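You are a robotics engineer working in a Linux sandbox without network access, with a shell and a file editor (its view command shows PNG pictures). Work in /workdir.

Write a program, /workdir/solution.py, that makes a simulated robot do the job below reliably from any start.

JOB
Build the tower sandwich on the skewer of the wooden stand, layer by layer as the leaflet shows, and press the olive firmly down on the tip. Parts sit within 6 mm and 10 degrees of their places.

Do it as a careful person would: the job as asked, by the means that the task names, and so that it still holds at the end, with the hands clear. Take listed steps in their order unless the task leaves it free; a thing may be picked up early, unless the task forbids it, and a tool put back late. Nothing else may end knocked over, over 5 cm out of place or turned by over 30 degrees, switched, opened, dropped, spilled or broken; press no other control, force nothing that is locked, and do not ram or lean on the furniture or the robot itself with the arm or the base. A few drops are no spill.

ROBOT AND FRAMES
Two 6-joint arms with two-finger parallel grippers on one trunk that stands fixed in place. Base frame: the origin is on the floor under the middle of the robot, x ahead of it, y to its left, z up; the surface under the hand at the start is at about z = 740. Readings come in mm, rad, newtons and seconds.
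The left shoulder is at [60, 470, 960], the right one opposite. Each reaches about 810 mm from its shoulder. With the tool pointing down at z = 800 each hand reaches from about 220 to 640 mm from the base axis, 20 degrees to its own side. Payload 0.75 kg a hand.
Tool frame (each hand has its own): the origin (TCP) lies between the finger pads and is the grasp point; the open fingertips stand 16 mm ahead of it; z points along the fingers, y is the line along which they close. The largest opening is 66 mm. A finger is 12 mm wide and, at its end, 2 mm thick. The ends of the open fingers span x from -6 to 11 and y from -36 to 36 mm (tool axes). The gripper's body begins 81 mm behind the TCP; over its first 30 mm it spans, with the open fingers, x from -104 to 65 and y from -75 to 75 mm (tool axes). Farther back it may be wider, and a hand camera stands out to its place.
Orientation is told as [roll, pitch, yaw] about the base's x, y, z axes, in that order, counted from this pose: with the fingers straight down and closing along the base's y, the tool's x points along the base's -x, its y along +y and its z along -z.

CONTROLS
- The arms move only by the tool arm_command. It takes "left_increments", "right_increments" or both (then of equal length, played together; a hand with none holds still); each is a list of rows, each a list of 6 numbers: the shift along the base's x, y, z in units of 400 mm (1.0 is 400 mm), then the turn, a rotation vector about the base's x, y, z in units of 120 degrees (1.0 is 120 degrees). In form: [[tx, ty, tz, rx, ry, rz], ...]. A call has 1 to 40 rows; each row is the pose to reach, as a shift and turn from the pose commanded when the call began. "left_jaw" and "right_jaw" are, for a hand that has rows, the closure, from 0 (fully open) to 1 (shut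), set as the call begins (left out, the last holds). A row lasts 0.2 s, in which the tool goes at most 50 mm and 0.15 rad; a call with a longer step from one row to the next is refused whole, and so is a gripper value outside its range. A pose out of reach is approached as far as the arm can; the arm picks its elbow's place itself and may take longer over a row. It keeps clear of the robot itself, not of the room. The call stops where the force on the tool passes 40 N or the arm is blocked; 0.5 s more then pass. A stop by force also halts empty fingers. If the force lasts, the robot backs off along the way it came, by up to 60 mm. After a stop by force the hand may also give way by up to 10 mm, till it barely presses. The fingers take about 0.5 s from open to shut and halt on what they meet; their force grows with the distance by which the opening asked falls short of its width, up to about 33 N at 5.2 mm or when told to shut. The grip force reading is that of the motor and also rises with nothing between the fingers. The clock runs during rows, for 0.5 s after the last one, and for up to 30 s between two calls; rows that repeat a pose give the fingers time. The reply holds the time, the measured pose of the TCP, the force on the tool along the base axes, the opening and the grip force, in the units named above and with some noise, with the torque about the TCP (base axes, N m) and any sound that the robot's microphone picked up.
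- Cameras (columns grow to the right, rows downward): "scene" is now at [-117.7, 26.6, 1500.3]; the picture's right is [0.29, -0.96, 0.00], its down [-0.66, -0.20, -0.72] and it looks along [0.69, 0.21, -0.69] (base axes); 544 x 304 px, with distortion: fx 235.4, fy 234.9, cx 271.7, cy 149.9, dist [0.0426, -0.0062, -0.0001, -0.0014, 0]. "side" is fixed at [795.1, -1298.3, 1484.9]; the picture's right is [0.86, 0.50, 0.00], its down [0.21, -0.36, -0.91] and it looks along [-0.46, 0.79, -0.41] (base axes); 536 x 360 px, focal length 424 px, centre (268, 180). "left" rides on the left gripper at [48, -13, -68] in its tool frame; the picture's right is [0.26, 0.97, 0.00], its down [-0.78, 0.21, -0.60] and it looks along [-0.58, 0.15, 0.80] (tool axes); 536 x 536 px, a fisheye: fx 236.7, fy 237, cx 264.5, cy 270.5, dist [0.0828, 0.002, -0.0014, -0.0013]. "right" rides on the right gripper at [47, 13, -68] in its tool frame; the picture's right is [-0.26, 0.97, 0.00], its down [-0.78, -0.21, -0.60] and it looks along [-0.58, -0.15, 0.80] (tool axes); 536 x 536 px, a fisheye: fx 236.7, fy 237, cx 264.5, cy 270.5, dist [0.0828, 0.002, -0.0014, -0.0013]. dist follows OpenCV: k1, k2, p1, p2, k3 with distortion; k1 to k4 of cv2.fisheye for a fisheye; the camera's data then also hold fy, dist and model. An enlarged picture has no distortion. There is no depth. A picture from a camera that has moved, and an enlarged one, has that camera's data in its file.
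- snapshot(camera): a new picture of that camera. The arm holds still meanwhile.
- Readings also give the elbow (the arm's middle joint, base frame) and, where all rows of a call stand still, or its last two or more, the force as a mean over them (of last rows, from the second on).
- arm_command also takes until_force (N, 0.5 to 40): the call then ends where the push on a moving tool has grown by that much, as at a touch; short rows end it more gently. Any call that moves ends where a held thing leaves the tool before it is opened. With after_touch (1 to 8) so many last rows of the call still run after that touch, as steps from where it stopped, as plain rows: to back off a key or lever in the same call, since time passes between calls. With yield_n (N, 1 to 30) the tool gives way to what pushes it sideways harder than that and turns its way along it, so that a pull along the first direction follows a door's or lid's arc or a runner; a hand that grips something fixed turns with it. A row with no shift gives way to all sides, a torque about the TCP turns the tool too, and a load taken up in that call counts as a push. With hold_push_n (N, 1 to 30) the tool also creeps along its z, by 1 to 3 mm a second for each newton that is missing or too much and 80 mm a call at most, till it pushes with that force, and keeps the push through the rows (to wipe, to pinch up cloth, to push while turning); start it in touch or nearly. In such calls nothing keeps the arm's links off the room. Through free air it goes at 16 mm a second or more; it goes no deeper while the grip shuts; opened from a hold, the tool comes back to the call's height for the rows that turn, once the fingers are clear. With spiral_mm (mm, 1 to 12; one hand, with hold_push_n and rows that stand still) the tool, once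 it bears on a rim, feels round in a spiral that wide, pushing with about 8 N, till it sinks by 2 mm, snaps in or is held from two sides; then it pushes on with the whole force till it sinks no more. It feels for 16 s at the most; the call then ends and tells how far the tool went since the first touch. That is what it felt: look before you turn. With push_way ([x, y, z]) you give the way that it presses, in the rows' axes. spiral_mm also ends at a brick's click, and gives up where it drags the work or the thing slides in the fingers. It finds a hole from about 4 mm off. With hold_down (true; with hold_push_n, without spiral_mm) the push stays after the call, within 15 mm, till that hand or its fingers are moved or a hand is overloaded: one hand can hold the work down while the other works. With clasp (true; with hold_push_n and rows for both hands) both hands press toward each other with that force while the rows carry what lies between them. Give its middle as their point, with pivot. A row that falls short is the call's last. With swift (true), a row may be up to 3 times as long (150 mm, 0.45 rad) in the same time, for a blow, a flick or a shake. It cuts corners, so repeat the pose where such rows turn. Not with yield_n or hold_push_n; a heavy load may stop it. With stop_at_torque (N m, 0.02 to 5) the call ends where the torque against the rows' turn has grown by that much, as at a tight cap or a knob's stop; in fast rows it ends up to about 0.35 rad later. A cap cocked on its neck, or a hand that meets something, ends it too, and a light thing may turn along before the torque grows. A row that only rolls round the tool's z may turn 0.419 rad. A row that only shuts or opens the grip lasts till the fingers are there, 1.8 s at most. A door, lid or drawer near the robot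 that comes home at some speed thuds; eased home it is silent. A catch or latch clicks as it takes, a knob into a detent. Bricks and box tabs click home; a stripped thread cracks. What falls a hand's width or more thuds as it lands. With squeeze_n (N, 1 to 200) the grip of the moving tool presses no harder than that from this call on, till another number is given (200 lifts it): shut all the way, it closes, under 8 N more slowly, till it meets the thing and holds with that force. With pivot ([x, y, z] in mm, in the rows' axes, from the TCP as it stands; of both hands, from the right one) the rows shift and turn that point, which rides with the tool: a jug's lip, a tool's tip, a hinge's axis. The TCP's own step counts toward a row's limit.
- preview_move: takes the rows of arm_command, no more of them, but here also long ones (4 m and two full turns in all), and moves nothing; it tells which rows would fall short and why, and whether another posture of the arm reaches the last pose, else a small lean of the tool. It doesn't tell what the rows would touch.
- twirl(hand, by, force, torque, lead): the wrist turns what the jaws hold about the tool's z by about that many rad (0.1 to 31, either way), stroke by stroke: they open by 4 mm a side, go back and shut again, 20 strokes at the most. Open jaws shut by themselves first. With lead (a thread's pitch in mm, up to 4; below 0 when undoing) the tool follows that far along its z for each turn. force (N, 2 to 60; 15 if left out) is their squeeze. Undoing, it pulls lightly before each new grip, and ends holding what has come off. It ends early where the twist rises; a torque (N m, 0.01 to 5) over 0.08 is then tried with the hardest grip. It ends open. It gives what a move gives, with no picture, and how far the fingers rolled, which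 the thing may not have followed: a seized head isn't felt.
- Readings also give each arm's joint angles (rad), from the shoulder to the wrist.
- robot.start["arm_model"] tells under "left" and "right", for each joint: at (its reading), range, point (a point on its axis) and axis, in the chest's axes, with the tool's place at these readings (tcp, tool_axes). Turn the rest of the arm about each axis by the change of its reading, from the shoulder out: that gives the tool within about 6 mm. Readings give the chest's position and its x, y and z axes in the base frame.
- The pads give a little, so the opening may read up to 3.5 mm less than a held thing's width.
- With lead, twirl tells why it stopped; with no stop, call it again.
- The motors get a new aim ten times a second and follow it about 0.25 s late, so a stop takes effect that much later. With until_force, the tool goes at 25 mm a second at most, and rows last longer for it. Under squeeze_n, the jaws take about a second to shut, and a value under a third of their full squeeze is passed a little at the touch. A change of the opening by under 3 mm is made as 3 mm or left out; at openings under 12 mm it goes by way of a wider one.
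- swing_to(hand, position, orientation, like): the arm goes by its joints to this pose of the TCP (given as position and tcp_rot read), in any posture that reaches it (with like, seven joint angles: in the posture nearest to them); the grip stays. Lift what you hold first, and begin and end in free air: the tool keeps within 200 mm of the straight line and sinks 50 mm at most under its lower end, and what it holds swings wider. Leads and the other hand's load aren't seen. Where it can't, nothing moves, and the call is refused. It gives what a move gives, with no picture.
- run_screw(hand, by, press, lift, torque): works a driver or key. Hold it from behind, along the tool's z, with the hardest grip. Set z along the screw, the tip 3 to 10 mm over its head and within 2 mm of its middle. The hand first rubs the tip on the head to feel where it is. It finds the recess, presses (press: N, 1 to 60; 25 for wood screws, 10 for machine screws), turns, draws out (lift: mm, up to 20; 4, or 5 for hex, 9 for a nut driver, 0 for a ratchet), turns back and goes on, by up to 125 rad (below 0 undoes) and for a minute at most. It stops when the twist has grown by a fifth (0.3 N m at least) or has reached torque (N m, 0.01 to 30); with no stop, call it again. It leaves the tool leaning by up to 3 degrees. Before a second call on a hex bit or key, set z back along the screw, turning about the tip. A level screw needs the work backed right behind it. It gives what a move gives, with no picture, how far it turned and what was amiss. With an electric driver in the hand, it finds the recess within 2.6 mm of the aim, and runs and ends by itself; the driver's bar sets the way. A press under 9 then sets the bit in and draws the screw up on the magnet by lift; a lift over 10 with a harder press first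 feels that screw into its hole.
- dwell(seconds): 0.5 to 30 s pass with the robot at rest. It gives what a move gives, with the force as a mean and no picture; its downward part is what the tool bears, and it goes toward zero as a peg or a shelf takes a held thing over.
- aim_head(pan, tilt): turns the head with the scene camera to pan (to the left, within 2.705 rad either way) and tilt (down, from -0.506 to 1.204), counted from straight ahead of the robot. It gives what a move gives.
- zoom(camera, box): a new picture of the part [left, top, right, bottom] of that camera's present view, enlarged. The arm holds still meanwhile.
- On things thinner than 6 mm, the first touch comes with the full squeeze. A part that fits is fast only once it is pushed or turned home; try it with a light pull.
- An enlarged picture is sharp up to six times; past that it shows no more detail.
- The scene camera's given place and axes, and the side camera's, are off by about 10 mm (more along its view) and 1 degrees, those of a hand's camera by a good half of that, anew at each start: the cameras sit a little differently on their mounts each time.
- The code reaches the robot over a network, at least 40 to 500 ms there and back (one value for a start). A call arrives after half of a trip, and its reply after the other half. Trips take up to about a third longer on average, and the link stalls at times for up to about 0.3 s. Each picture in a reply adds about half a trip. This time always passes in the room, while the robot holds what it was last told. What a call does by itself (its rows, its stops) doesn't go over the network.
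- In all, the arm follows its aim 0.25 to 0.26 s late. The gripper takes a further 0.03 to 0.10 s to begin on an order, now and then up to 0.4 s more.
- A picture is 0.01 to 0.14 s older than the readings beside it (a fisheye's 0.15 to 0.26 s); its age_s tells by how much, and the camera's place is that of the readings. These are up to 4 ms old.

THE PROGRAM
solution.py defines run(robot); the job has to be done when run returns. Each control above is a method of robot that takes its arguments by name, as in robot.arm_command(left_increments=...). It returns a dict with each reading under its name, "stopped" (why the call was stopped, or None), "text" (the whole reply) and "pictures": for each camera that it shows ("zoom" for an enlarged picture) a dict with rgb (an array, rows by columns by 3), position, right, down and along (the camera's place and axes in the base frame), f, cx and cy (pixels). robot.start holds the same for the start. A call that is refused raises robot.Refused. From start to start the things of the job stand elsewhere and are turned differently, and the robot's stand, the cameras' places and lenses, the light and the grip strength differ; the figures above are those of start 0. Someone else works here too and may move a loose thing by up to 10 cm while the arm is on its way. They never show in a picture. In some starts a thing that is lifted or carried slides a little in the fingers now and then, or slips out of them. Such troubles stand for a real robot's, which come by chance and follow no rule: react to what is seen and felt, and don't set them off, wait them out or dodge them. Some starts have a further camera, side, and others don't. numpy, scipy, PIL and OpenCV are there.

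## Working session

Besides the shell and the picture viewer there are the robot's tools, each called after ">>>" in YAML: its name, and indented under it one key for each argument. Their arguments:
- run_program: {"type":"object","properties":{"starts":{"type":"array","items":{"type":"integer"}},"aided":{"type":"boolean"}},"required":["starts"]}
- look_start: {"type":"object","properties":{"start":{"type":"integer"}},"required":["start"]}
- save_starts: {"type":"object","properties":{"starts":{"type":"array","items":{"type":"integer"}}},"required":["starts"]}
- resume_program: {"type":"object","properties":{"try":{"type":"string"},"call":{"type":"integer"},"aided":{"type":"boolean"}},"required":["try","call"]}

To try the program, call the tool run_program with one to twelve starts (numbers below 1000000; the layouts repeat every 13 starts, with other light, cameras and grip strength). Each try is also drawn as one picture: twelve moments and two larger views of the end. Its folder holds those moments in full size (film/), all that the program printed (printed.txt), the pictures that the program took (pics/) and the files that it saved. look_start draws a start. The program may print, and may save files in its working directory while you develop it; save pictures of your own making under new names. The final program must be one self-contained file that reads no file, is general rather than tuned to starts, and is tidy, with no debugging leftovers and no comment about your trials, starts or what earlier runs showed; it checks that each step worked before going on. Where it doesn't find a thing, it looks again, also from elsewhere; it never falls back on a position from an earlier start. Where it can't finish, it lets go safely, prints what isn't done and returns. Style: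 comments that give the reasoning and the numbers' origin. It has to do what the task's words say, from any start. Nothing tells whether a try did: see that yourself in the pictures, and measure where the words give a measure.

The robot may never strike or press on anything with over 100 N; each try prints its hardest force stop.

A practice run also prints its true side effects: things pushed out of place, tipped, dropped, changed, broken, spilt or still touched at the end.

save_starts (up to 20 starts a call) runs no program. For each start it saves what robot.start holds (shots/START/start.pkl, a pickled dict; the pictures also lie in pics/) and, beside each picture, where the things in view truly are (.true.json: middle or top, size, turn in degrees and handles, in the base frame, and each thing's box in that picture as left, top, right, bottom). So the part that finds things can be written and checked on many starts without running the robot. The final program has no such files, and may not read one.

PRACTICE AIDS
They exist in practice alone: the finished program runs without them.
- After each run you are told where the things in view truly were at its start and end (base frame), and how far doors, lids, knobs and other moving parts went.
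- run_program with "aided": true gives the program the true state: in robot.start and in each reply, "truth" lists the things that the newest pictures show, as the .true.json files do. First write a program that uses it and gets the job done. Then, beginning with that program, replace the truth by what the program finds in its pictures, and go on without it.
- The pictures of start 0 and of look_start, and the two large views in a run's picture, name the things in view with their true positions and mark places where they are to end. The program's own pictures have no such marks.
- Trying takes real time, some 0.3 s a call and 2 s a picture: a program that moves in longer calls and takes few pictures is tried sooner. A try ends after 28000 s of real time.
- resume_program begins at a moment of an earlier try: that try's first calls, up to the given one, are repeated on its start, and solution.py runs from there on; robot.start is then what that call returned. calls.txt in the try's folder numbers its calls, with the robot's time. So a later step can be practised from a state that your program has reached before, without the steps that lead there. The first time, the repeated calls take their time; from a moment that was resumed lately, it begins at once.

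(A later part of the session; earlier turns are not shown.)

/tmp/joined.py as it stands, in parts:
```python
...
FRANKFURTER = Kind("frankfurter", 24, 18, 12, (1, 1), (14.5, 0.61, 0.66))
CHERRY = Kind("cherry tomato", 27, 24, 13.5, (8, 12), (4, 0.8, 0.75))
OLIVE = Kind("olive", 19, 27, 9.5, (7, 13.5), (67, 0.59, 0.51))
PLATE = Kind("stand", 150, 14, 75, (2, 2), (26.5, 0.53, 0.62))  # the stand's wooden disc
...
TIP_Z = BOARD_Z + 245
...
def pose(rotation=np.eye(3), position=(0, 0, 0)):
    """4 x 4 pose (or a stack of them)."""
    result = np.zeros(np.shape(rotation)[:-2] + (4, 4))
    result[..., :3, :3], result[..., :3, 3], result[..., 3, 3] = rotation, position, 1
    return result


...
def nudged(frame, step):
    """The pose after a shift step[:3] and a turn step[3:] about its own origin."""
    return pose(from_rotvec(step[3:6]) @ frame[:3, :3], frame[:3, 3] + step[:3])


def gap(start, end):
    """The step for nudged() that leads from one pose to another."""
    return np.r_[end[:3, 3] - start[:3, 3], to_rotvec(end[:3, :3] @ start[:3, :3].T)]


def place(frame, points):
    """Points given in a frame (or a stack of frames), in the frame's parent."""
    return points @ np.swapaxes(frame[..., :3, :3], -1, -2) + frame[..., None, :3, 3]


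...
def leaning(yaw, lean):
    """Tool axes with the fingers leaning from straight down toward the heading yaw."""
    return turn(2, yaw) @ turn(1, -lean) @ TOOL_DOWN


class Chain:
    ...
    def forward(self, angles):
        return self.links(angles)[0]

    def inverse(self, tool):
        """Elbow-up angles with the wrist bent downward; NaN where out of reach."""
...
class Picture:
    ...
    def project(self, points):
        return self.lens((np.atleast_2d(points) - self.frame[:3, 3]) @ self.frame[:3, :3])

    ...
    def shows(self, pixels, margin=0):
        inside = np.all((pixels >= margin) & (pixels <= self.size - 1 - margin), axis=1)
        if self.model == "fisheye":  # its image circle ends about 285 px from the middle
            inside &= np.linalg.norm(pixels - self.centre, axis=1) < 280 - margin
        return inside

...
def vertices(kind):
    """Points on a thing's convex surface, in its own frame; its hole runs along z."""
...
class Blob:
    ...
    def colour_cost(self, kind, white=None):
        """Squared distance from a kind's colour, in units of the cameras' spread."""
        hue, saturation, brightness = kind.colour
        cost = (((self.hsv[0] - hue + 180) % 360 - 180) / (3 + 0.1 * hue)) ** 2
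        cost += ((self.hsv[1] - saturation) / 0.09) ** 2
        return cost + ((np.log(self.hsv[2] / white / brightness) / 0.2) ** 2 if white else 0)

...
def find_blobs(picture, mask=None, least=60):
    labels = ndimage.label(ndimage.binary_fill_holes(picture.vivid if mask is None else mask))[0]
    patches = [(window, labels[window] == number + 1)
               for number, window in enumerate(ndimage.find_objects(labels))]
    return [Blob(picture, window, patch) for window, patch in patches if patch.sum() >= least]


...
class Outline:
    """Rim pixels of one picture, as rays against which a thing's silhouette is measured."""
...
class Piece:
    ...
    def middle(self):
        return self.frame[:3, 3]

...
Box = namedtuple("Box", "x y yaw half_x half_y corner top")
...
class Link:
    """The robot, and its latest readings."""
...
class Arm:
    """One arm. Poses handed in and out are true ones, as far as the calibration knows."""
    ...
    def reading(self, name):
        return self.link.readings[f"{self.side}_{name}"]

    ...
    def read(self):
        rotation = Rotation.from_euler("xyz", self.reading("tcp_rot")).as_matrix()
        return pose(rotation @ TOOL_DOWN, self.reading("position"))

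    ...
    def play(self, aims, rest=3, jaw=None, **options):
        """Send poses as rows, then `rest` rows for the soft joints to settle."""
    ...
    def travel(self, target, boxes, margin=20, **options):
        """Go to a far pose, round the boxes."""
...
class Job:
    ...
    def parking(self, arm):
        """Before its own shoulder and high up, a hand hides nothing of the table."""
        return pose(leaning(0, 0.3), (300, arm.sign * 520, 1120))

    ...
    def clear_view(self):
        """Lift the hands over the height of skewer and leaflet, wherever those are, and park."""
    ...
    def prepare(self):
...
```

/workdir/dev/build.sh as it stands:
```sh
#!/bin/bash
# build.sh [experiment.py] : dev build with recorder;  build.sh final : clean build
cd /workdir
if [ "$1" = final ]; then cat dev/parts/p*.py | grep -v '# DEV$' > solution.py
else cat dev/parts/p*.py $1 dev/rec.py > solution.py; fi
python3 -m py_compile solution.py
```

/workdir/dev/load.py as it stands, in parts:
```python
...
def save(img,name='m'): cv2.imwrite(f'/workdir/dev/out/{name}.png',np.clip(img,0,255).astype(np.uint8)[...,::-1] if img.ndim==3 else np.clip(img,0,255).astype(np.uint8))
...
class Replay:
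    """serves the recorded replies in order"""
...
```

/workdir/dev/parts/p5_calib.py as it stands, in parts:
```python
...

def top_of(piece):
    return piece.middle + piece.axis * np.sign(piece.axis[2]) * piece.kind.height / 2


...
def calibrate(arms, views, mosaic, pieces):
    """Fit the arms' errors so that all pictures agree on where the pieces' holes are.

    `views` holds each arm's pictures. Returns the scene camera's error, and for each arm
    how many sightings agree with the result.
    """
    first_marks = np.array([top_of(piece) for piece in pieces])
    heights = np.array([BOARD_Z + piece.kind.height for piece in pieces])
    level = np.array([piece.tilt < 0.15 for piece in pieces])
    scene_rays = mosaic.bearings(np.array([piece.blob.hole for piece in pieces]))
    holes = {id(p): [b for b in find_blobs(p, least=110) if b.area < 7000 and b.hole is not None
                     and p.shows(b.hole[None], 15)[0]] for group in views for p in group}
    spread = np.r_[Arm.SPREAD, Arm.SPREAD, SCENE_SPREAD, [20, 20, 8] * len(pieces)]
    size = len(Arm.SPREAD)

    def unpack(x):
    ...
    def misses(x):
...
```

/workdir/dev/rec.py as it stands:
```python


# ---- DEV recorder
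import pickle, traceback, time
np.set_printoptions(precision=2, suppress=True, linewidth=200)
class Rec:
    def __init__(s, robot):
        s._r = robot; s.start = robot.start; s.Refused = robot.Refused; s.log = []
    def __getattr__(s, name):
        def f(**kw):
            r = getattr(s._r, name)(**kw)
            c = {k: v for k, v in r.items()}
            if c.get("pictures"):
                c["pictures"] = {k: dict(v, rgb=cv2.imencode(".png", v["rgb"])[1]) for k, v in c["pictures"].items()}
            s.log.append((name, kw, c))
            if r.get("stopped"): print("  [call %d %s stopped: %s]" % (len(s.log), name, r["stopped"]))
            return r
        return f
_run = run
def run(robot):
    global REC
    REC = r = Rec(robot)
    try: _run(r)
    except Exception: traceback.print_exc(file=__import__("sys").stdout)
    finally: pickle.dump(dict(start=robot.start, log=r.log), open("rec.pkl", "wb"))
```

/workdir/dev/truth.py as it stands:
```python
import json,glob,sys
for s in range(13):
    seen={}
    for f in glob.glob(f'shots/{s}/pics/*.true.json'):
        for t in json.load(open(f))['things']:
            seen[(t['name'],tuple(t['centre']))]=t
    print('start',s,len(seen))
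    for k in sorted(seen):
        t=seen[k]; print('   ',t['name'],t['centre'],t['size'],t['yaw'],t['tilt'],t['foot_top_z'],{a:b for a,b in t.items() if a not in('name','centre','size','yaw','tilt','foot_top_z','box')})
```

```bash
cd /workdir && cat > dev/t7.py <<'E'
exec(open('/workdir/dev/load.py').read())
rp=Replay(sys.argv[1]); link=Link(rp); arms={s:Arm(link,s) for s in('left','right')}
for i,(name,kw,r) in enumerate(rp.log[:int(sys.argv[2])]):
    link.readings=r
    n=0;mx=0
    for s,a in arms.items():
        rows=kw.get(s+'_increments')
        if rows:
            n=(s,len(rows)); mx=np.abs(rows).max(axis=0); rows=np.array(rows)*([400]*3+[np.radians(120)]*3); a.aim=nudged(a.aim,rows[-1]); g=gap(a.aim,a.read)
            if s=='left':print(i,n,np.round(g[:3],1),np.round(1e3*g[3:]@a.read[:3,:3],1),'turn',rows[-1][3:],'q',a.angles,'fk',np.abs(gap(a.read,a.chain.forward(a.angles))*[1,1,1,1e3,1e3,1e3]).max().round(1))
print(rp.log[19][2]['text']);print(rp.log[2][2]['text'])
E
python3 dev/t7.py 006_start3 130; sed -n 1,60p dev/e2.py
```

```text
0 ('left', 2) [-0.8  1.6  3.7] [ 6. -3. -0.] turn [0. 0. 0.] q [-1.06  1.03  0.79  0.    1.81 -1.06] fk 0.4
2 ('left', 19) [2.6 0.7 4. ] [24.8 11.9 -4. ] turn [-0.01 -0.3  -0.  ] q [ 0.29  1.9   1.68 -0.11  1.52  0.28] fk 1.9
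13 ('left', 14) [-3.8  3.1  2.5] [17.  11.6 -2.7] turn [ 0.03  0.3  -0.2 ] q [-0.42  1.31  1.44 -0.02  1.45 -0.22] fk 2.1
15 ('left', 9) [-1.4  3.2  2. ] [10.1 -3.6 -1.2] turn [0.   0.11 0.32] q [-0.49  0.97  0.9  -0.07  1.73 -0.61] fk 2.1
17 ('left', 25) [-1.8  4.  -1.7] [22.2 18.1 -1.6] turn [-0.31 -0.6  -1.16] q [-1.02  0.62  0.45 -0.05  1.24  0.07] fk 1.1
19 ('left', 10) [ -0.2   4.4 -19.4] [ 32.4  42.9 -12.2] turn [-0.08 -0.03 -0.37] q [-1.06  0.79  1.13 -0.36  0.75  0.6 ] fk 1.3
21 ('left', 24) [-2.4  1.2  7.2] [26.1 -6.5 -0.1] turn [ 0.9  -0.2  -0.62] q [-0.77  1.12  1.62  0.3   1.18  1.22] fk 1.1
23 ('left', 19) [-1.   0.4  1.5] [33.6 17.3  0.8] turn [-0.84 -0.15  1.38] q [-0.06  1.68  2.05 -0.39  0.86  0.82] fk 0.8
25 ('left', 13) [-1.1  1.3  9.1] [15.2 -6.5 -4.1] turn [0.05 0.08 0.23] q [-0.6   1.66  2.25  0.09  0.59 -0.24] fk 2.0
27 ('left', 14) [-0.1  1.7  4.3] [9.2 1.8 0.2] turn [-0.09 -0.24  0.1 ] q [-1.01  1.79  2.48  0.89  0.51 -1.4 ] fk 1.6
29 ('left', 14) [-2.6  2.3  5.8] [15.1 -7.6 11.3] turn [-0.03  0.16  1.02] q [-0.83  1.34  1.97  0.61  1.   -1.87] fk 1.9
31 ('left', 17) [ 1.   7.2 -1.3] [ 4.2 10.   3.1] turn [ 0.01 -0.34 -1.35] q [-1.3   0.85  1.43  1.02  0.52 -1.43] fk 1.9
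33 ('left', 31) [0.6 0.1 3.8] [29.8  0.8  4.8] turn [ 0.81  0.7  -0.37] q [-0.19  0.72  0.5   0.19  1.97  0.93] fk 1.5
35 ('left', 23) [-1.9  0.4  3.6] [38.5  4.8 -6.3] turn [-0.67 -0.59  0.38] q [ 0.01  1.47  2.42 -1.29  0.42  1.83] fk 1.6
37 ('left', 18) [ 1.6  0.5 -1. ] [35.9 13.   2.6] turn [0.11 0.32 0.64] q [ 0.3   1.9   1.7  -0.12  1.51  0.3 ] fk 1.8
63 ('left', 21) [-5.6  2.8  2.3] [22.  10.5  0.7] turn [ 0.03  0.29 -0.24] q [-0.24  0.63  1.09 -0.03  1.11  0.02] fk 0.3
65 ('left', 21) [ -6.    5.9 -12.1] [-13.3  13.6  21.2] turn [ 0.07 -0.69  0.67] q [-0.5   0.74  1.59  1.13  0.6  -1.86] fk 1.6
67 ('left', 28) [-3.4  0.4  1.5] [31.9  0.8  7.1] turn [ 0.46  1.06 -1.54] q [-0.34  0.43  0.7   0.25  1.53  0.87] fk 2.9
69 ('left', 19) [0.1 3.4 4. ] [29.5 -2.1 -3.7] turn [-1.01 -0.29 -0.09] q [-0.45  0.47  0.94 -0.8   0.81  1.39] fk 1.8
79 ('left', 18) [ -5.9   5.1 -16. ] [25.  32.4 -0.8] turn [0.56 0.45 0.82] q [-0.48  0.57  1.04 -0.03  1.12  0.02] fk 2.1
81 ('left', 23) [-0.6  2.4  6.6] [10.2 -9.2 -1. ] turn [-0.1  -0.69  0.67] q [-0.73  0.77  1.56  1.11  0.61 -1.84] fk 1.8
83 ('left', 22) [-2.8  1.5  2.4] [ 7.9 -4.3 -1.2] turn [-0.38  0.98  0.26] q [-0.39  0.39  0.62 -0.29  1.54 -0.88] fk 0.7
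85 ('left', 14) [-6.9  1.6 -6.3] [20.1 31.5 -6.7] turn [ 0.06 -0.37 -0.78] q [-0.27  0.89  1.62 -0.03  0.86  0.01] fk 1.1
87 ('left', 24) [-3.1  3.9 -1.6] [-0.4  5.1 11.7] turn [ 0.05 -0.69  0.67] q [-0.6   0.96  2.01  1.38  0.58 -2.25] fk 0.9
89 ('left', 27) [-3.2 -1.   6.5] [18.2 -0.4  0.2] turn [-0.08  1.05 -0.64] q [-0.28  0.72  1.25 -0.03  1.38 -0.  ] fk 2.1
103 ('left', 11) [-5.3  0.9  0.9] [18.3 24.8  4.6] turn [-0.04 -0.35  0.28] q [ 0.01  1.2   2.12 -0.04  0.66  0.03] fk 1.3
105 ('left', 26) [1.5 0.2 9.9] [20.1 -8.9 -3.3] turn [ 0.24 -0.65  0.67] q [-0.52  1.19  2.42  1.52  0.64 -2.64] fk 1.3
107 ('left', 27) [0.1 1.2 9.1] [ 19.5 -10.2  -2.4] turn [-0.37  0.98 -0.64] q [ 0.01  1.05  1.83 -0.03  1.11  0.01] fk 0.2
109 ('left', 12) [ 2.6 -0.5 -1.5] [22.9 16.9 -4.1] turn [ 0.   -0.65 -0.01] q [ 0.28  1.9   1.69 -0.11  1.5   0.28] fk 2.3
111 ('left', 22) [-3.3  4.  -1. ] [ 32.5   7.  -11.4] turn [-0.4  -0.45 -1.44] q [-0.48  1.1   1.41 -0.91  0.97  1.44] fk 3.0
113 ('left', 15) [  0.8   2.1 -10.5] [18.8 32.2  2.7] turn [-0.01  0.01  0.69] q [-0.78  1.28  1.69 -0.1   0.33  0.11] fk 1.3
115 ('left', 16) [-1.5  3.6  0.6] [12.3  7.   6.8] turn [0.   0.02 0.69] q [-1.09  1.12  1.44  0.88  0.91 -1.42] fk 2.1
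117 ('left', 26) [4.  1.1 4.7] [17.5  0.9  0.9] turn [0.04 0.53 0.09] q [ 0.28  1.9   1.67 -0.11  1.5   0.28] fk 1.8
125 ('left', 22) [-2.3  2.6  8.2] [19.7 -2.7  0.4] turn [-0.5  -0.51 -1.5 ] q [-0.41  1.69  1.75 -0.94  1.21  1.39] fk 2.0
clock: 33.3
left_position: [311.3, -71.1, 910.6]
left_tcp_rot: [-0.04, -0.567, -1.44]
left_force: [9.8, -17.2, -1.3]
left_mean force: [10.38, -16.17, -1.7]
left_moment: [0.35, 0.17, -0.16]
left_width: 66.0
left_gripper_force: 0.1
left_joint angles: [1.056, 0.583, 0.0, 1.323, 0.356, 0.749, -0.597]
left_elbow: [166.1, 283.0, 1178.1]
right_position: [300.7, -520.4, 1122.1]
right_tcp_rot: [0.021, -0.285, -0.004]
right_force: [3.1, 0.2, 1.4]
right_mean force: [3.41, -0.62, 1.33]
right_moment: [0.0, 0.1, 0.02]
right_width: 66.0
right_gripper_force: 0.1
right_joint angles: [-0.286, -0.531, 0.0, 1.883, 0.099, 1.522, -0.279]
right_elbow: [-36.0, -442.0, 1248.9]
left joints allow a turn about the tool's z of: [2.443, -3.665]
chest position: [-0.1, 0.0, 960.1]
chest axes: [[1.0, 0.0, 0.0], [0.0, 1.0, 0.0], [0.0, 0.0, 1.0]]
head pan, tilt: [0.0, 0.892]
clock: 6.9
left_position: [302.6, 520.7, 1124.0]
left_tcp_rot: [-0.026, -0.288, 0.004]
left_force: [7.5, 1.0, 7.8]
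left_moment: [-0.02, 0.42, -0.01]
left_width: 66.0
left_gripper_force: 0.0
left_joint angles: [-0.291, -0.524, 0.0, 1.873, 0.106, 1.525, -0.284]
left_elbow: [-33.9, 442.2, 1250.0]
right_position: [264.8, -118.8, 1092.8]
right_tcp_rot: [-0.002, 0.002, 0.0]
right_force: [-1.9, -5.1, -3.7]
right_moment: [0.17, -0.03, 0.02]
right_width: 66.0
right_gripper_force: 0.1
right_joint angles: [1.042, 0.175, 0.0, 1.237, 0.002, 1.733, 1.042]
right_elbow: [115.8, -374.1, 1244.9]
left joints allow a turn about the tool's z of: [2.618, -3.316]
chest position: [-0.1, 0.0, 960.1]
chest axes: [[1.0, 0.0, 0.0], [0.0, 1.0, 0.0], [0.0, 0.0, 1.0]]
head pan, tilt: [0.143, 0.892]
def run(robot):
    b=Bot(robot); rng=np.random.default_rng(1)
    np.set_printoptions(precision=1,suppress=True,linewidth=200)
    for h in('left','right'): b.go(h,[b.cmd[h][0][0],b.cmd[h][0][1],1080],DOWN)
    b.go('left',[330,420,1050],tool(-.2,.2)); b.go('right',[330,-420,1050],tool(.2,.2))
    b.r.aim_head(pan=0.1,tilt=0.85)
    for h,sg in(('left',1),('right',-1)):
        k=b.kin[h]; n=0
        while n<26:
            p=np.array([rng.uniform(330,600),rng.uniform(290,480) if sg>0 else rng.uniform(-350,-80),rng.uniform(850,1050)])
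            az=np.arctan2(p[1]-470*sg,p[0]-60); yaw=az+rng.uniform(-1,1); lean=rng.uniform(-.3,.7)
            R=tool(yaw,lean)
            if lean>0.3 and p[2]>950: continue
            if p[0]>520 and lean>-0.1 and p[2]<930: continue
            q=k.ik(p,R,b.q(h)); a,B=k.fk(q)
            if np.abs(a-p).max()>.1 or (q<k.rng[:,0]+.1).any() or (q>k.rng[:,1]-.1).any() or q[4]<0.3 or abs(q[3])>1.5 or q[2]>2.8: continue
            n+=1
            b.go(h,p,R,hold=3); b.dwell(.5); b.snap(h)
        b.go(h,[400,250*sg+80,1000],tool(-.7*sg,.2),hold=3); b.dwell(.5); b.snap(h)
        P,R=b.cmd[h]
        for d in [(3,0,0),(6,0,0),(3,0,0),(0,0,0),(0,3,0),(0,6,0),(0,3,0),(0,0,0),(0,0,-10),(0,0,-20),(0,0,-10),(0,0,0)]:
            b.go(h,P+d,R,hold=3); b.dwell(.5); b.snap(h)
        b.go(h,[330,420*sg,1050],tool(-.2*sg,.2))
    # gripper shape, seen from the other hand
    b.go('left',[400,330,1100],tool(-.3,.5)); b.go('left',[330,130,1100],tool(-1.57,.9))
    b.go('right',[330,-190,1020],tool(0,0),hold=3); b.snap('left')
    b.go('right',[330,-190,1020],tool(1.57,0),hold=3); b.snap('left')
    b.save()
```

```bash
cd /workdir && cat > dev/e5.py <<'E'

def run(robot):
    job=Job(robot); job.clear_view(); out={}
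    far=[Box(500,100,0,400,700,0,TIP_Z+20)]
    for arm,T in zip(job.arms,(pose(leaning(-.7,.84),(450,120,1060)),pose(leaning(.9,.84),(450,0,1060)))):
        arm.travel(T,far); q0=arm.chain.inverse(arm.aim); rec=[]
        for j in range(6):
            for d in [5,10,15,20,30,40,50,60,55,50,45,40,35,30,20,10,0,-20,-15,-10,-5,0,10,0]:
                q=q0.copy(); q[j]+=d/1000; arm.play([arm.chain.forward(q)],rest=1); rec.append((j,d,arm.chain.inverse(arm.read)-q0))
        out[arm.side]=rec; arm.travel(job.parking(arm),far)
    pickle.dump(out,open('hyst.pkl','wb'))
E
dev/build.sh dev/e5.py
```

```text
(no output)
```

>>> run_program:
  starts: [3]

```text
start 3: the program ran to its end; ended at 358 s after 298 calls; force stops 0; side effects: none; picture: runs/007_start3/film.png
truly, at the start (base frame, mm): wooden skewer stand middle [450.0, 90.0, 874.0], turned -90.0 degrees; large toast square middle [577.0, 337.0, 758.0], turned 77.0 degrees; chicken patty middle [538.0, 217.0, 758.0], turned 110.0 degrees; cheddar square middle [417.0, -122.0, 756.0], turned 20.0 degrees; tomato round middle [627.0, -171.0, 754.0], turned 88.0 degrees; large toast square middle [507.0, 513.0, 758.0], turned -66.0 degrees; omelette square middle [392.0, 294.0, 757.0], turned 59.0 degrees; sausage round middle [454.0, -263.0, 757.0], turned -123.0 degrees; tomato round middle [554.0, -218.0, 756.0], turned 115.0 degrees; medium toast square middle [306.0, 376.0, 758.0], turned -171.0 degrees; cheddar square middle [542.0, -80.0, 756.0], turned 158.0 degrees; sausage round middle [322.0, -225.0, 757.0], turned 102.0 degrees; cucumber round middle [374.0, -305.0, 756.0], turned 81.0 degrees; medium toast square middle [475.0, 351.0, 758.0], turned -28.0 degrees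; cucumber round middle [387.0, -240.0, 756.0], turned -82.0 degrees; small toast square middle [336.0, 115.0, 758.0], turned 12.0 degrees
truly, at the end (base frame, mm): wooden skewer stand middle [450.0, 90.0, 874.0], turned -90.0 degrees; large toast square middle [577.0, 337.0, 758.0], turned 77.0 degrees; chicken patty middle [538.0, 217.0, 758.0], turned 110.0 degrees; cheddar square middle [417.0, -122.0, 756.0], turned 20.0 degrees; tomato round middle [627.0, -171.0, 754.0], turned 88.0 degrees; large toast square middle [507.0, 513.0, 758.0], turned -66.0 degrees; omelette square middle [392.0, 294.0, 757.0], turned 59.0 degrees; sausage round middle [454.0, -263.0, 757.0], turned -123.0 degrees; tomato round middle [554.0, -218.0, 756.0], turned 115.0 degrees; medium toast square middle [306.0, 376.0, 758.0], turned -171.0 degrees; cheddar square middle [542.0, -80.0, 756.0], turned 158.0 degrees; sausage round middle [322.0, -225.0, 757.0], turned 102.0 degrees; cucumber round middle [374.0, -305.0, 756.0], turned 81.0 degrees; medium toast square middle [475.0, 351.0, 758.0], turned -28.0 degrees; cucumber round middle [387.0, -240.0, 756.0], turned -82.0 degrees; small toast square middle [336.0, 115.0, 758.0], turned 12.0 degrees
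```

```bash
cd /workdir && python3 -c "
import pickle,numpy as np
np.set_printoptions(precision=1,suppress=True,linewidth=200)
o=pickle.load(open('runs/007_start3/hyst.pkl','rb'))
for s in o:
  for j in range(6):
    R=[(d,e) for jj,d,e in o[s] if jj==j]
    if s=='left' and j==0: print([d for d,e in R])
    print(s,j,np.array([e[j]*1000 for d,e in R]))
    print('   others first',R[0][1]*1000,'ptp',np.ptp([e for d,e in R],axis=0)*1000)
"
```

```text
[5, 10, 15, 20, 30, 40, 50, 60, 55, 50, 45, 40, 35, 30, 20, 10, 0, -20, -15, -10, -5, 0, 10, 0]
left 0 [15.6 20.6 23.4 30.4 38.9 49.5 58.9 70.  69.3 62.7 58.3 56.5 49.1 46.5 34.6 22.5 12.3 -4.9 -3.4 -1.3  6.3 10.4 16.8 15.6]
   others first [ 15.6  13.1   7.4 -58.4  13.2  62.2] ptp [74.9  9.6 11.4 25.6  9.7 26.4]
left 1 [  4.4   4.3   4.2   4.7   4.9  13.4  25.9  34.4  35.4  35.6  36.   35.4  35.3  35.1  25.9  18.    9.6 -11.6 -11.8 -12.  -11.7 -11.7 -11.3 -10.8]
   others first [ 15.1   4.4  -3.6 -60.8  17.4  62.5] ptp [ 3.4 48.   4.  18.7 11.4 21.3]
left 2 [  1.3   3.4  11.7  12.8  17.5  34.8  43.   50.3  53.1  52.1  52.7  46.9  40.2  35.3  27.8  13.9   3.3 -20.3 -18.1 -17.8 -11.5 -10.8   4.7   3.2]
   others first [ 14.2 -10.7   1.3 -64.4  11.4  71.5] ptp [ 4.5  5.8 73.4 25.1  8.2 28.4]
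left 3 [-56.  -50.5 -53.6 -47.8 -37.6 -10.7 -20.3 -21.3 -19.2 -20.  -12.9 -24.2 -23.4 -31.6 -36.9 -51.5 -51.4 -80.9 -80.9 -66.7 -66.7 -45.5 -48.2 -48.2]
   others first [ 13.8  -7.2   0.  -56.   16.4  66.8] ptp [ 3.9  2.4  5.8 70.2  8.5 35.5]
left 4 [13.9 13.5 25.1 25.  36.8 51.  63.9 65.6 66.8 67.1 59.6 60.4 53.2 46.2 43.5 33.  19.1 -0.2 -2.9 -2.4 -0.4 10.9 15.2 15.3]
   others first [ 12.6  -5.1  -2.5 -61.3  13.9  63.8] ptp [ 2.1  1.4  3.9 22.6 70.  22.1]
left 5 [ 65.6  63.2  82.4  83.2  83.8  93.8 106.4 114.  114.  114.1 100.8 100.4  92.8  91.2  89.1  79.2  71.9  40.1  40.1  63.2  64.2  64.2  69.1  49.5]
   others first [ 11.7  -4.5  -2.2 -57.8  16.2  65.6] ptp [ 2.6  1.7  5.1 26.2  5.2 74. ]
right 0 [ -5.1   2.4   2.3  11.1  21.6  29.7  39.8  51.1  47.1  42.2  38.2  35.4  30.1  25.3  14.    3.5  -5.6 -27.2 -24.8 -20.6 -13.8 -10.6  -1.   -6.8]
   others first [ -5.1   1.4   4.8  36.5   9.1 -35.2] ptp [78.3  5.5  9.4 20.2 10.8 18.9]
right 1 [ -2.8  -3.   -2.7  -3.2  -3.3   1.3  10.2  13.1  14.   14.6  15.   15.2  15.7  15.7  15.9  13.5   5.3 -13.5 -14.3 -14.4 -14.6 -14.6 -13.9 -13.9]
   others first [ -7.2  -2.8  -1.   35.4  12.6 -32.9] ptp [ 1.9 30.5 11.5 20.6 14.4 17. ]
right 2 [  1.8   4.8  17.2  16.8  31.8  32.8  42.3  51.1  53.9  52.4  43.9  44.5  36.5  25.2  22.5  12.5  -0.3 -14.2 -16.  -13.9 -12.9  -3.3  -0.8   0.2]
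   others first [ -7.4 -13.    1.8  35.9  11.6 -30.4] ptp [ 3.1  2.  69.9 22.5 16.6 16.9]
right 3 [38.9 43.  42.9 57.9 57.7 75.3 79.5 90.4 96.3 88.5 88.6 78.2 73.5 73.5 53.8 45.9 39.4 16.5 16.9 18.9 29.5 35.1 48.  38.1]
   others first [ -8.4 -11.8  -0.8  38.9  13.8 -43. ] ptp [ 2.1  2.   7.5 79.8  7.7 13.9]
right 4 [12.  15.  30.5 28.4 45.  48.6 63.  72.7 72.5 68.4 68.9 54.7 54.4 49.7 42.6 31.5 19.2  0.7  0.5  0.5  8.2  8.1 19.9 17. ]
   others first [ -7.1 -10.1  -1.5  38.1  12.  -33.1] ptp [ 2.   2.1  3.9  8.2 72.1  9.7]
right 5 [-35.2 -26.3 -28.1 -20.6 -17.5  -2.7  15.8  22.2  22.3   9.1   9.1  14.   -4.5  -2.3 -14.8 -29.5 -37.6 -50.2 -50.2 -50.2 -34.7 -39.7 -31.9 -30.7]
   others first [ -6.8 -10.8  -4.2  43.   16.2 -35.2] ptp [ 1.6  1.7  5.4 18.3  7.8 72.5]
```

```bash
cd /workdir && cat > dev/t7.py <<'E'
exec(open('/workdir/dev/load.py').read())
rp=Replay(sys.argv[1]); link=Link(rp); arms={s:Arm(link,s) for s in('left','right')}
for i,(name,kw,r) in enumerate(rp.log[:int(sys.argv[3])]):
    link.readings=r
    for s,a in arms.items():
        rows=kw.get(s+'_increments')
        if rows:
            rows=np.array(rows)*([400]*3+[np.radians(120)]*3); old=a.aim; a.aim=nudged(a.aim,rows[-1]); g=gap(a.aim,a.read)
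            if i>=int(sys.argv[2]):print(i,s,len(rows),r['clock'],'step',np.round(rows[-1][:3],1),'err',np.round(g[:3],1),np.round(1e3*g[3:]@a.read[:3,:3],0),'F',a.reading('force'),np.round(1000*(a.angles-a.chain.inverse(a.aim))))
E
python3 dev/t7.py 007_start3 0 32;python3 dev/t7.py 007_start3 127 152
```

```text
0 left 2 1.2 step [-0.   0.  27.5] err [-0.8  1.7  3.2] [ 6. -3. -0.] F [-7.9, 15.8, -10.3] [ 1. 10.  5. -0. -1.  1.]
1 right 1 2.2 step [-0.  -0.  16.6] err [-0.5 -0.8  1.3] [-5. -0. -0.] F [-6.0, -10.7, -7.9] [ 0.  6.  5.  3. -3. -1.]
2 left 19 6.9 step [ 20.5 441.7  30. ] err [1.9 1.4 3.2] [25. 15. -4.] F [8.1, 0.7, 7.9] [ 25. -24. -31. -26.  30.  21.]
3 right 17 11.0 step [  35.1 -401.8   30.2] err [2.2 0.4 1.8] [-20.  19.   2.] F [8.2, -2.2, 6.5] [ -9. -23. -27.  16.  29.  -9.]
6 left 22 18.6 step [ 150. -400.  -60.] err [-3.9  4.9  0.9] [16. 16.  5.] F [-7.5, 8.9, -2.8] [ 11.  16.   8. -48.  22.  54.]
7 left 2 19.7 step [1.7 2.  0. ] err [-3.6  2.8  1.4] [21.  9.  5.] F [-5.9, 4.4, -0.3] [  9.  12.   7. -57.  15.  61.]
8 left 2 20.8 step [1.7 2.  0. ] err [-3.5  2.   1.9] [24.  6.  3.] F [-3.7, 2.7, 1.9] [ 11.  12.   7. -66.  12.  67.]
9 left 2 22.0 step [1.7 2.  0. ] err [-3.6  1.5  1.1] [22.  7.  5.] F [-6.2, 4.9, -0.7] [ 10.  10.   5. -55.  12.  60.]
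10 left 2 23.1 step [1.7 2.  0. ] err [-3.   1.5  0.5] [23.  9.  4.] F [-10.9, 7.7, -4.0] [ 10.   9.   5. -61.  12.  63.]
11 left 2 24.2 step [3.4 4.  0. ] err [-3.2  0.9  1. ] [23.  7.  7.] F [-5.7, 4.8, -2.2] [  9.   9.   3. -61.  12.  65.]
12 left 2 25.3 step [3.4 4.  0. ] err [-3.2  1.2  0.9] [23. 11.  5.] F [-9.4, 6.9, -4.6] [  9.   9.   1. -57.  17.  60.]
13 left 2 26.4 step [3.3 4.1 0. ] err [-2.5  1.6  1.4] [18.  9.  4.] F [-7.3, 5.5, -1.6] [ 10.   7.  -0. -50.  17.  54.]
14 left 2 27.5 step [3.3 4.1 0. ] err [-3.1  1.   1.2] [24.  9.  1.] F [-6.4, 3.9, -1.6] [ 10.   7.  -0. -64.  17.  65.]
15 left 2 28.6 step [-1.6 -2.   0. ] err [-1.2  3.1  1.3] [18.  9. -0.] F [-3.8, 3.8, -0.7] [ 14.   7.  -0. -55.  17.  58.]
16 left 2 29.7 step [-1.6 -2.   0. ] err [-0.7  3.2  1.6] [14.  9. -4.] F [-3.3, 4.6, -0.3] [ 13.   7.  -0. -45.  17.  44.]
17 left 2 30.8 step [-1.7 -2.   0. ] err [-0.3  3.6  1.8] [12.  9. -0.] F [-2.6, 4.1, -0.2] [ 13.   7.  -2. -43.  17.  46.]
18 left 2 31.9 step [-1.7 -2.   0. ] err [0.1 3.7 1.5] [16.  9. -0.] F [-4.4, 4.4, -0.8] [ 16.   7.  -2. -59.  17.  61.]
19 left 2 33.0 step [-1.7 -2.   0. ] err [-0.3  2.9  1.6] [16.  8. -0.] F [-3.5, 4.1, 0.2] [ 14.   7.  -2. -50.  17.  53.]
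20 left 2 34.1 step [-1.7 -2.   0. ] err [-0.1  3.2  1.5] [19.  9. -5.] F [-1.0, 0.8, 2.5] [ 18.   5.  -2. -66.  15.  65.]
21 left 2 35.2 step [-3.4 -4.   0. ] err [-0.3  2.9  1.6] [17.  7. -1.] F [0.6, 0.9, 1.3] [ 15.   5.  -2. -54.  15.  56.]
22 left 2 36.3 step [-3.4 -4.   0. ] err [-1.   1.9  1.5] [20.  9. -1.] F [-3.4, 2.0, 0.0] [ 13.   5.  -2. -57.  15.  56.]
23 left 2 37.4 step [-3.5 -3.9  0. ] err [-0.6  2.4  1.3] [16.  7. -0.] F [-1.2, 1.9, 0.4] [ 13.   5.  -2. -52.  15.  53.]
24 left 2 38.5 step [-7.1 -7.7  0. ] err [-0.2  2.9  1.3] [18.  9.  2.] F [-0.1, 0.5, 2.9] [ 15.   5.  -2. -57.  15.  61.]
25 left 2 39.6 step [1.8 1.9 0. ] err [-2.3  0.8  1.1] [26.  9.  1.] F [-2.3, -0.4, 0.0] [ 12.   5.  -2. -69.  15.  70.]
26 left 2 40.8 step [1.8 1.9 0. ] err [-2.4  0.8  1.1] [21.  9.  4.] F [-0.8, 0.3, 1.7] [  9.   5.  -2. -55.  15.  58.]
27 left 2 42.0 step [1.8 1.9 0. ] err [-1.9  0.9  1.1] [24.  9.  7.] F [-5.6, 3.4, -2.7] [ 11.   5.  -2. -64.  15.  70.]
28 left 2 43.0 step [1.8 1.9 0. ] err [-1.7  0.4  1.3] [24.  8.  6.] F [-1.3, 0.0, 2.5] [ 11.   5.  -2. -64.  13.  68.]
29 left 2 44.2 step [3.5 3.9 0. ] err [-3.3  0.4  0.4] [22. 14.  3.] F [-7.6, 7.1, -4.9] [  8.   5.  -4. -57.  20.  58.]
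30 left 2 45.3 step [-3.5 -3.9  0. ] err [-0.3  3.   1. ] [19. 11. -0.] F [-3.2, 3.2, 0.5] [ 16.   3.  -4. -62.  19.  65.]
31 left 2 46.4 step [-0.4  0.3  2.6] err [-0.   2.5 -1.5] [19. 16.  0.] F [-4.2, 3.6, -2.3] [ 16.  -2.  -4. -62.  19.  65.]
127 left 2 154.1 step [0. 0. 0.] err [-0.8  1.2 -4. ] [20. 20.  3.] F [-1.1, 1.2, 0.8] [ 11.  -4.  -2. -57.  17.  60.]
128 left 2 155.2 step [0. 0. 0.] err [-0.7  1.2 -3.8] [19. 18. -2.] F [-0.7, 1.7, 0.0] [ 11.  -4.  -2. -57.  15.  55.]
129 left 2 156.3 step [0. 0. 0.] err [-1.2  0.5 -3.4] [24. 18.  4.] F [0.9, -2.9, 2.3] [ 13.  -4.  -2. -66.  15.  69.]
130 left 2 157.4 step [0. 0. 0.] err [-1.1  0.6 -3.4] [24. 18. -1.] F [0.8, -2.2, 1.7] [ 13.  -4.  -2. -66.  15.  64.]
131 left 2 158.5 step [0. 0. 0.] err [-0.2  1.5 -3.6] [19. 16. -3.] F [-0.3, 1.1, -2.2] [ 13.  -4.  -2. -54.  15.  52.]
132 left 2 159.6 step [0. 0. 0.] err [-0.1  1.4 -3.5] [18. 15. -0.] F [0.6, 0.6, -0.8] [ 13.  -4.  -2. -54.  13.  56.]
133 left 2 160.8 step [0. 0. 0.] err [-0.2  1.4 -3.4] [19. 15. -1.] F [-1.2, 1.4, -2.3] [ 13.  -4.  -2. -54.  13.  55.]
134 left 2 161.9 step [0. 0. 0.] err [-0.2  1.4 -3.3] [19. 14. -2.] F [-0.5, -0.5, -2.1] [ 13.  -4.  -2. -54.  15.  52.]
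135 left 2 163.0 step [0. 0. 0.] err [-0.2  1.4 -3.2] [19. 14.  3.] F [-2.0, 0.6, -2.4] [ 13.  -4.  -2. -54.  15.  57.]
136 left 2 164.1 step [0. 0. 0.] err [-0.2  1.4 -3.1] [19. 14.  8.] F [-1.1, 0.4, -2.8] [ 13.  -4.  -2. -54.  15.  62.]
137 left 2 165.2 step [0. 0. 0.] err [ 0.   1.8 -2.7] [18. 15.  1.] F [-2.4, 2.7, -4.6] [ 13.  -4.  -2. -50.  15.  53.]
138 left 2 166.3 step [0. 0. 0.] err [ 0.   1.7 -2.5] [18. 15.  6.] F [-3.3, 2.8, -3.2] [ 13.  -4.  -4. -50.  15.  58.]
139 left 2 167.4 step [0. 0. 0.] err [-0.5  0.7 -2.4] [21. 15.  0.] F [-3.2, 2.1, -3.0] [ 13.  -4.  -4. -59.  15.  59.]
140 left 2 168.6 step [0. 0. 0.] err [-0.3  0.8 -2.3] [20. 15.  5.] F [-1.5, 2.4, -2.1] [ 13.  -4.  -4. -57.  15.  63.]
141 left 2 169.7 step [0. 0. 0.] err [-0.6  0.4 -2.2] [23. 15.  6.] F [-0.2, -1.1, 0.0] [ 13.  -4.  -4. -62.  17.  67.]
142 left 2 170.8 step [0. 0. 0.] err [-0.6  0.5 -2.4] [23. 14.  6.] F [-4.1, 2.4, -3.2] [ 13.  -4.  -4. -62.  15.  69.]
143 left 2 171.9 step [0. 0. 0.] err [-0.4  0.4 -2.2] [23. 15.  7.] F [2.4, -1.5, 3.7] [ 13.  -4.  -4. -62.  13.  70.]
144 left 2 173.1 step [0. 0. 0.] err [ 0.1  1.2 -2.2] [18. 14.  4.] F [-1.9, 2.7, -1.6] [ 13.  -4.  -4. -54.  13.  60.]
145 left 2 174.2 step [0. 0. 0.] err [ 0.1  1.2 -2.1] [18. 14. -1.] F [0.9, -0.9, 0.6] [ 13.  -4.  -4. -54.  13.  55.]
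146 left 2 175.3 step [0. 0. 0.] err [-0.7  0.3 -2.2] [26. 15.  2.] F [1.1, -1.9, 1.8] [ 14.  -4.  -4. -71.  13.  73.]
147 left 2 176.4 step [0. 0. 0.] err [ 0.3  1.2 -2.1] [20. 15.  6.] F [1.4, -1.0, 0.6] [ 14.  -4.  -4. -59.  13.  66.]
148 left 2 177.5 step [0. 0. 0.] err [ 0.3  1.2 -2.1] [20. 15.  1.] F [0.8, -1.2, -0.1] [ 14.  -4.  -4. -59.  13.  61.]
149 left 2 178.7 step [0. 0. 0.] err [ 0.3  1.2 -2.1] [19. 14. -1.] F [1.3, -1.3, 0.4] [ 14.  -4.  -4. -59.  13.  60.]
150 left 2 180.0 step [0. 0. 0.] err [ 0.5  2.1 -2.3] [13. 15.  1.] F [-0.8, 1.6, -0.7] [ 13.  -4.  -4. -48.  13.  51.]
151 left 21 184.9 step [-150.  400.   60.] err [2.2 0.7 4.7] [23.  4.  1.] F [5.6, 1.2, 2.6] [ 21. -17. -29. -26.  23.  23.]
```

```bash
cd /workdir
python3 dev/truth.py | grep stand | cut -c24-90
sed -i 's/^def top_of(piece):/def top_of(piece):\n    """Where the hole looks dark: at the foot of its chamfer, 1.2 mm under the upper face."""/; s/np.sign(piece.axis\[2\]) \* piece.kind.height \/ 2/np.sign(piece.axis[2]) * (piece.kind.height \/ 2 - 1.2)/; s/BOARD_Z + piece.kind.height for/BOARD_Z + piece.kind.height - 1.2 for/' dev/parts/p5_calib.py
cat > dev/t8.py <<'E'
exec(open('/workdir/dev/load.py').read())
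rp=Replay('006_start3'); job=Job(rp); job.prepare()
for a in job.arms: print(a.errors*np.r_[[1000]*10,[1]*4,[1000]*3])
views=job.views[0]+job.views[1]+[job.mosaic]
def multi(kind,fr,rad,free,tag):
    outs=[];bl=[]
    for P in views:
        c=P.project(fr[:3,3])
        if not P.shows(c,20)[0] or (fr[:3,3]-P.frame[:3,3])@P.frame[:3,2]<0: continue
        if np.linalg.norm(fr[:3,3]-P.frame[:3,3])>330 and P is not job.mosaic: continue
        bs=[b for b in find_blobs(P) if b.colour_cost(kind)<12]
        if not bs: continue
        b=min(bs,key=lambda b:np.linalg.norm(b.middle-c[0])); o=Outline(P,b.rim,fr[:3,3])
        if len(b.rim)>10 and np.median(np.abs(o.misses(kind,fr)))*o.noise<rad: outs.append(o); bl.append(b)
    def mk(x): return kind._replace(width=x[3],height=x[4],corner=x[3]/2,bevel=(abs(x[5]),abs(x[6]))),pose(np.eye(3),x[:3])
    x0=np.r_[fr[:3,3],kind.width,kind.height,kind.bevel]
    def res(x):
        k,f=mk(x); return np.r_[np.concatenate([o.misses(k,f) for o in outs]),(x-x0)/5,(x[2]-x[4]/2-752)/free]
    s=least_squares(res,x0,loss='cauchy'); k,f=mk(s.x); print(kind.name,len(outs),s.x,'bottom',s.x[2]-s.x[4]/2,'top',s.x[2]+s.x[4]/2)
    ims=[]
    for b in sorted(bl,key=lambda b:-b.area)[:6]:
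        P=b.picture; h=P.project(place(f,vertices(k))); lo,hi=h.min(0),h.max(0); c=(lo+hi)/2; r=(hi-lo).max()*.65; sc=130/r
        im=cv2.warpAffine(P.rgb,np.array([[sc,0,130-sc*c[0]],[0,sc,130-sc*c[1]]]),(260,260),flags=cv2.INTER_CUBIC)
        cv2.polylines(im,[(cv2.convexHull(((h-c)*sc+130).astype(np.float32))*16).astype(np.int32)],True,(0,0,255),1,cv2.LINE_AA,4); ims.append(im)
    while len(ims)<6: ims.append(ims[0]*0)
    return np.hstack(ims)
rows=[multi(PLATE,pose(np.eye(3),(449.4,93.6,762)),6,10,'p')]
for p in job.pieces:
    print(p,'tilt %.2f'%p.tilt)
    if p.kind in(FRANKFURTER,CHERRY,OLIVE): rows.append(multi(p.kind,pose(np.eye(3),np.r_[p.middle[:2],752+p.kind.height/2]),4,.3,''))
save(np.vstack(rows)); save(job.mosaic.rgb,'h')
E
python3 dev/t8.py
```

```text
 [515.0, 106.0, 874.0] [150.0, 150.0, 245.0] 87.0 0 [752.0, 997.0] 
 [384.0, 118.0, 874.0] [150.0, 150.0, 245.0] -81.0 0 [752.0, 997.0]
 [450.0, 90.0, 874.0] [150.0, 150.0, 245.0] -90.0 0 [752.0, 997.0] 
 [450.0, 90.0, 874.0] [150.0, 150.0, 245.0] -90.0 0 [752.0, 997.0] 
 [438.0, 41.0, 874.0] [150.0, 150.0, 245.0] -91.0 0 [752.0, 997.0] 
 [434.0, 127.0, 874.0] [150.0, 150.0, 245.0] 76.0 0 [752.0, 997.0] 
 [450.0, -2.0, 874.0] [150.0, 150.0, 245.0] -115.0 0 [752.0, 997.0]
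 [450.0, 90.0, 874.0] [150.0, 150.0, 245.0] -90.0 0 [752.0, 997.0] 
 [442.0, 95.0, 874.0] [150.0, 150.0, 245.0] 166.0 0 [752.0, 997.0] 
 [500.0, 140.0, 874.0] [150.0, 150.0, 245.0] -90.0 0 [752.0, 997.0]
 [450.0, 190.0, 874.0] [150.0, 150.0, 245.0] -90.0 0 [752.0, 997.0]
 [404.0, 54.0, 874.0] [150.0, 150.0, 245.0] 2.0 0 [752.0, 997.0] {}
 [470.0, 19.0, 874.0] [150.0, 150.0, 245.0] 9.0 0 [752.0, 997.0] {}Traceback (most recent call last):
  File "/workdir/dev/t8.py", line 2, in <module>
    rp=Replay('006_start3'); job=Job(rp); job.prepare()
                                          ~~~~~~~~~~~^^
  File "/tmp/joined.py", line 1020, in prepare
    arm.travel(tool, self.boxes(), margin=50)
    ~~~~~~~~~~^^^^^^^^^^^^^^^^^^^^^^^^^^^^^^^
  File "/tmp/joined.py", line 740, in travel
    stopped = self.play(aims, **options)
  File "/tmp/joined.py", line 667, in play
    stopped = self.link.command("arm_command", **options,
                                **{f"{self.side}_increments": rows.tolist()})
  File "/tmp/joined.py", line 570, in command
    self.readings = getattr(self.robot, name)(**arguments)
                    ~~~~~~~~~~~~~~~~~~~~~~~~~^^^^^^^^^^^^^
  File "<string>", line 24, in f
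AssertionError: (45, 'snapshot', 'arm_command')
```

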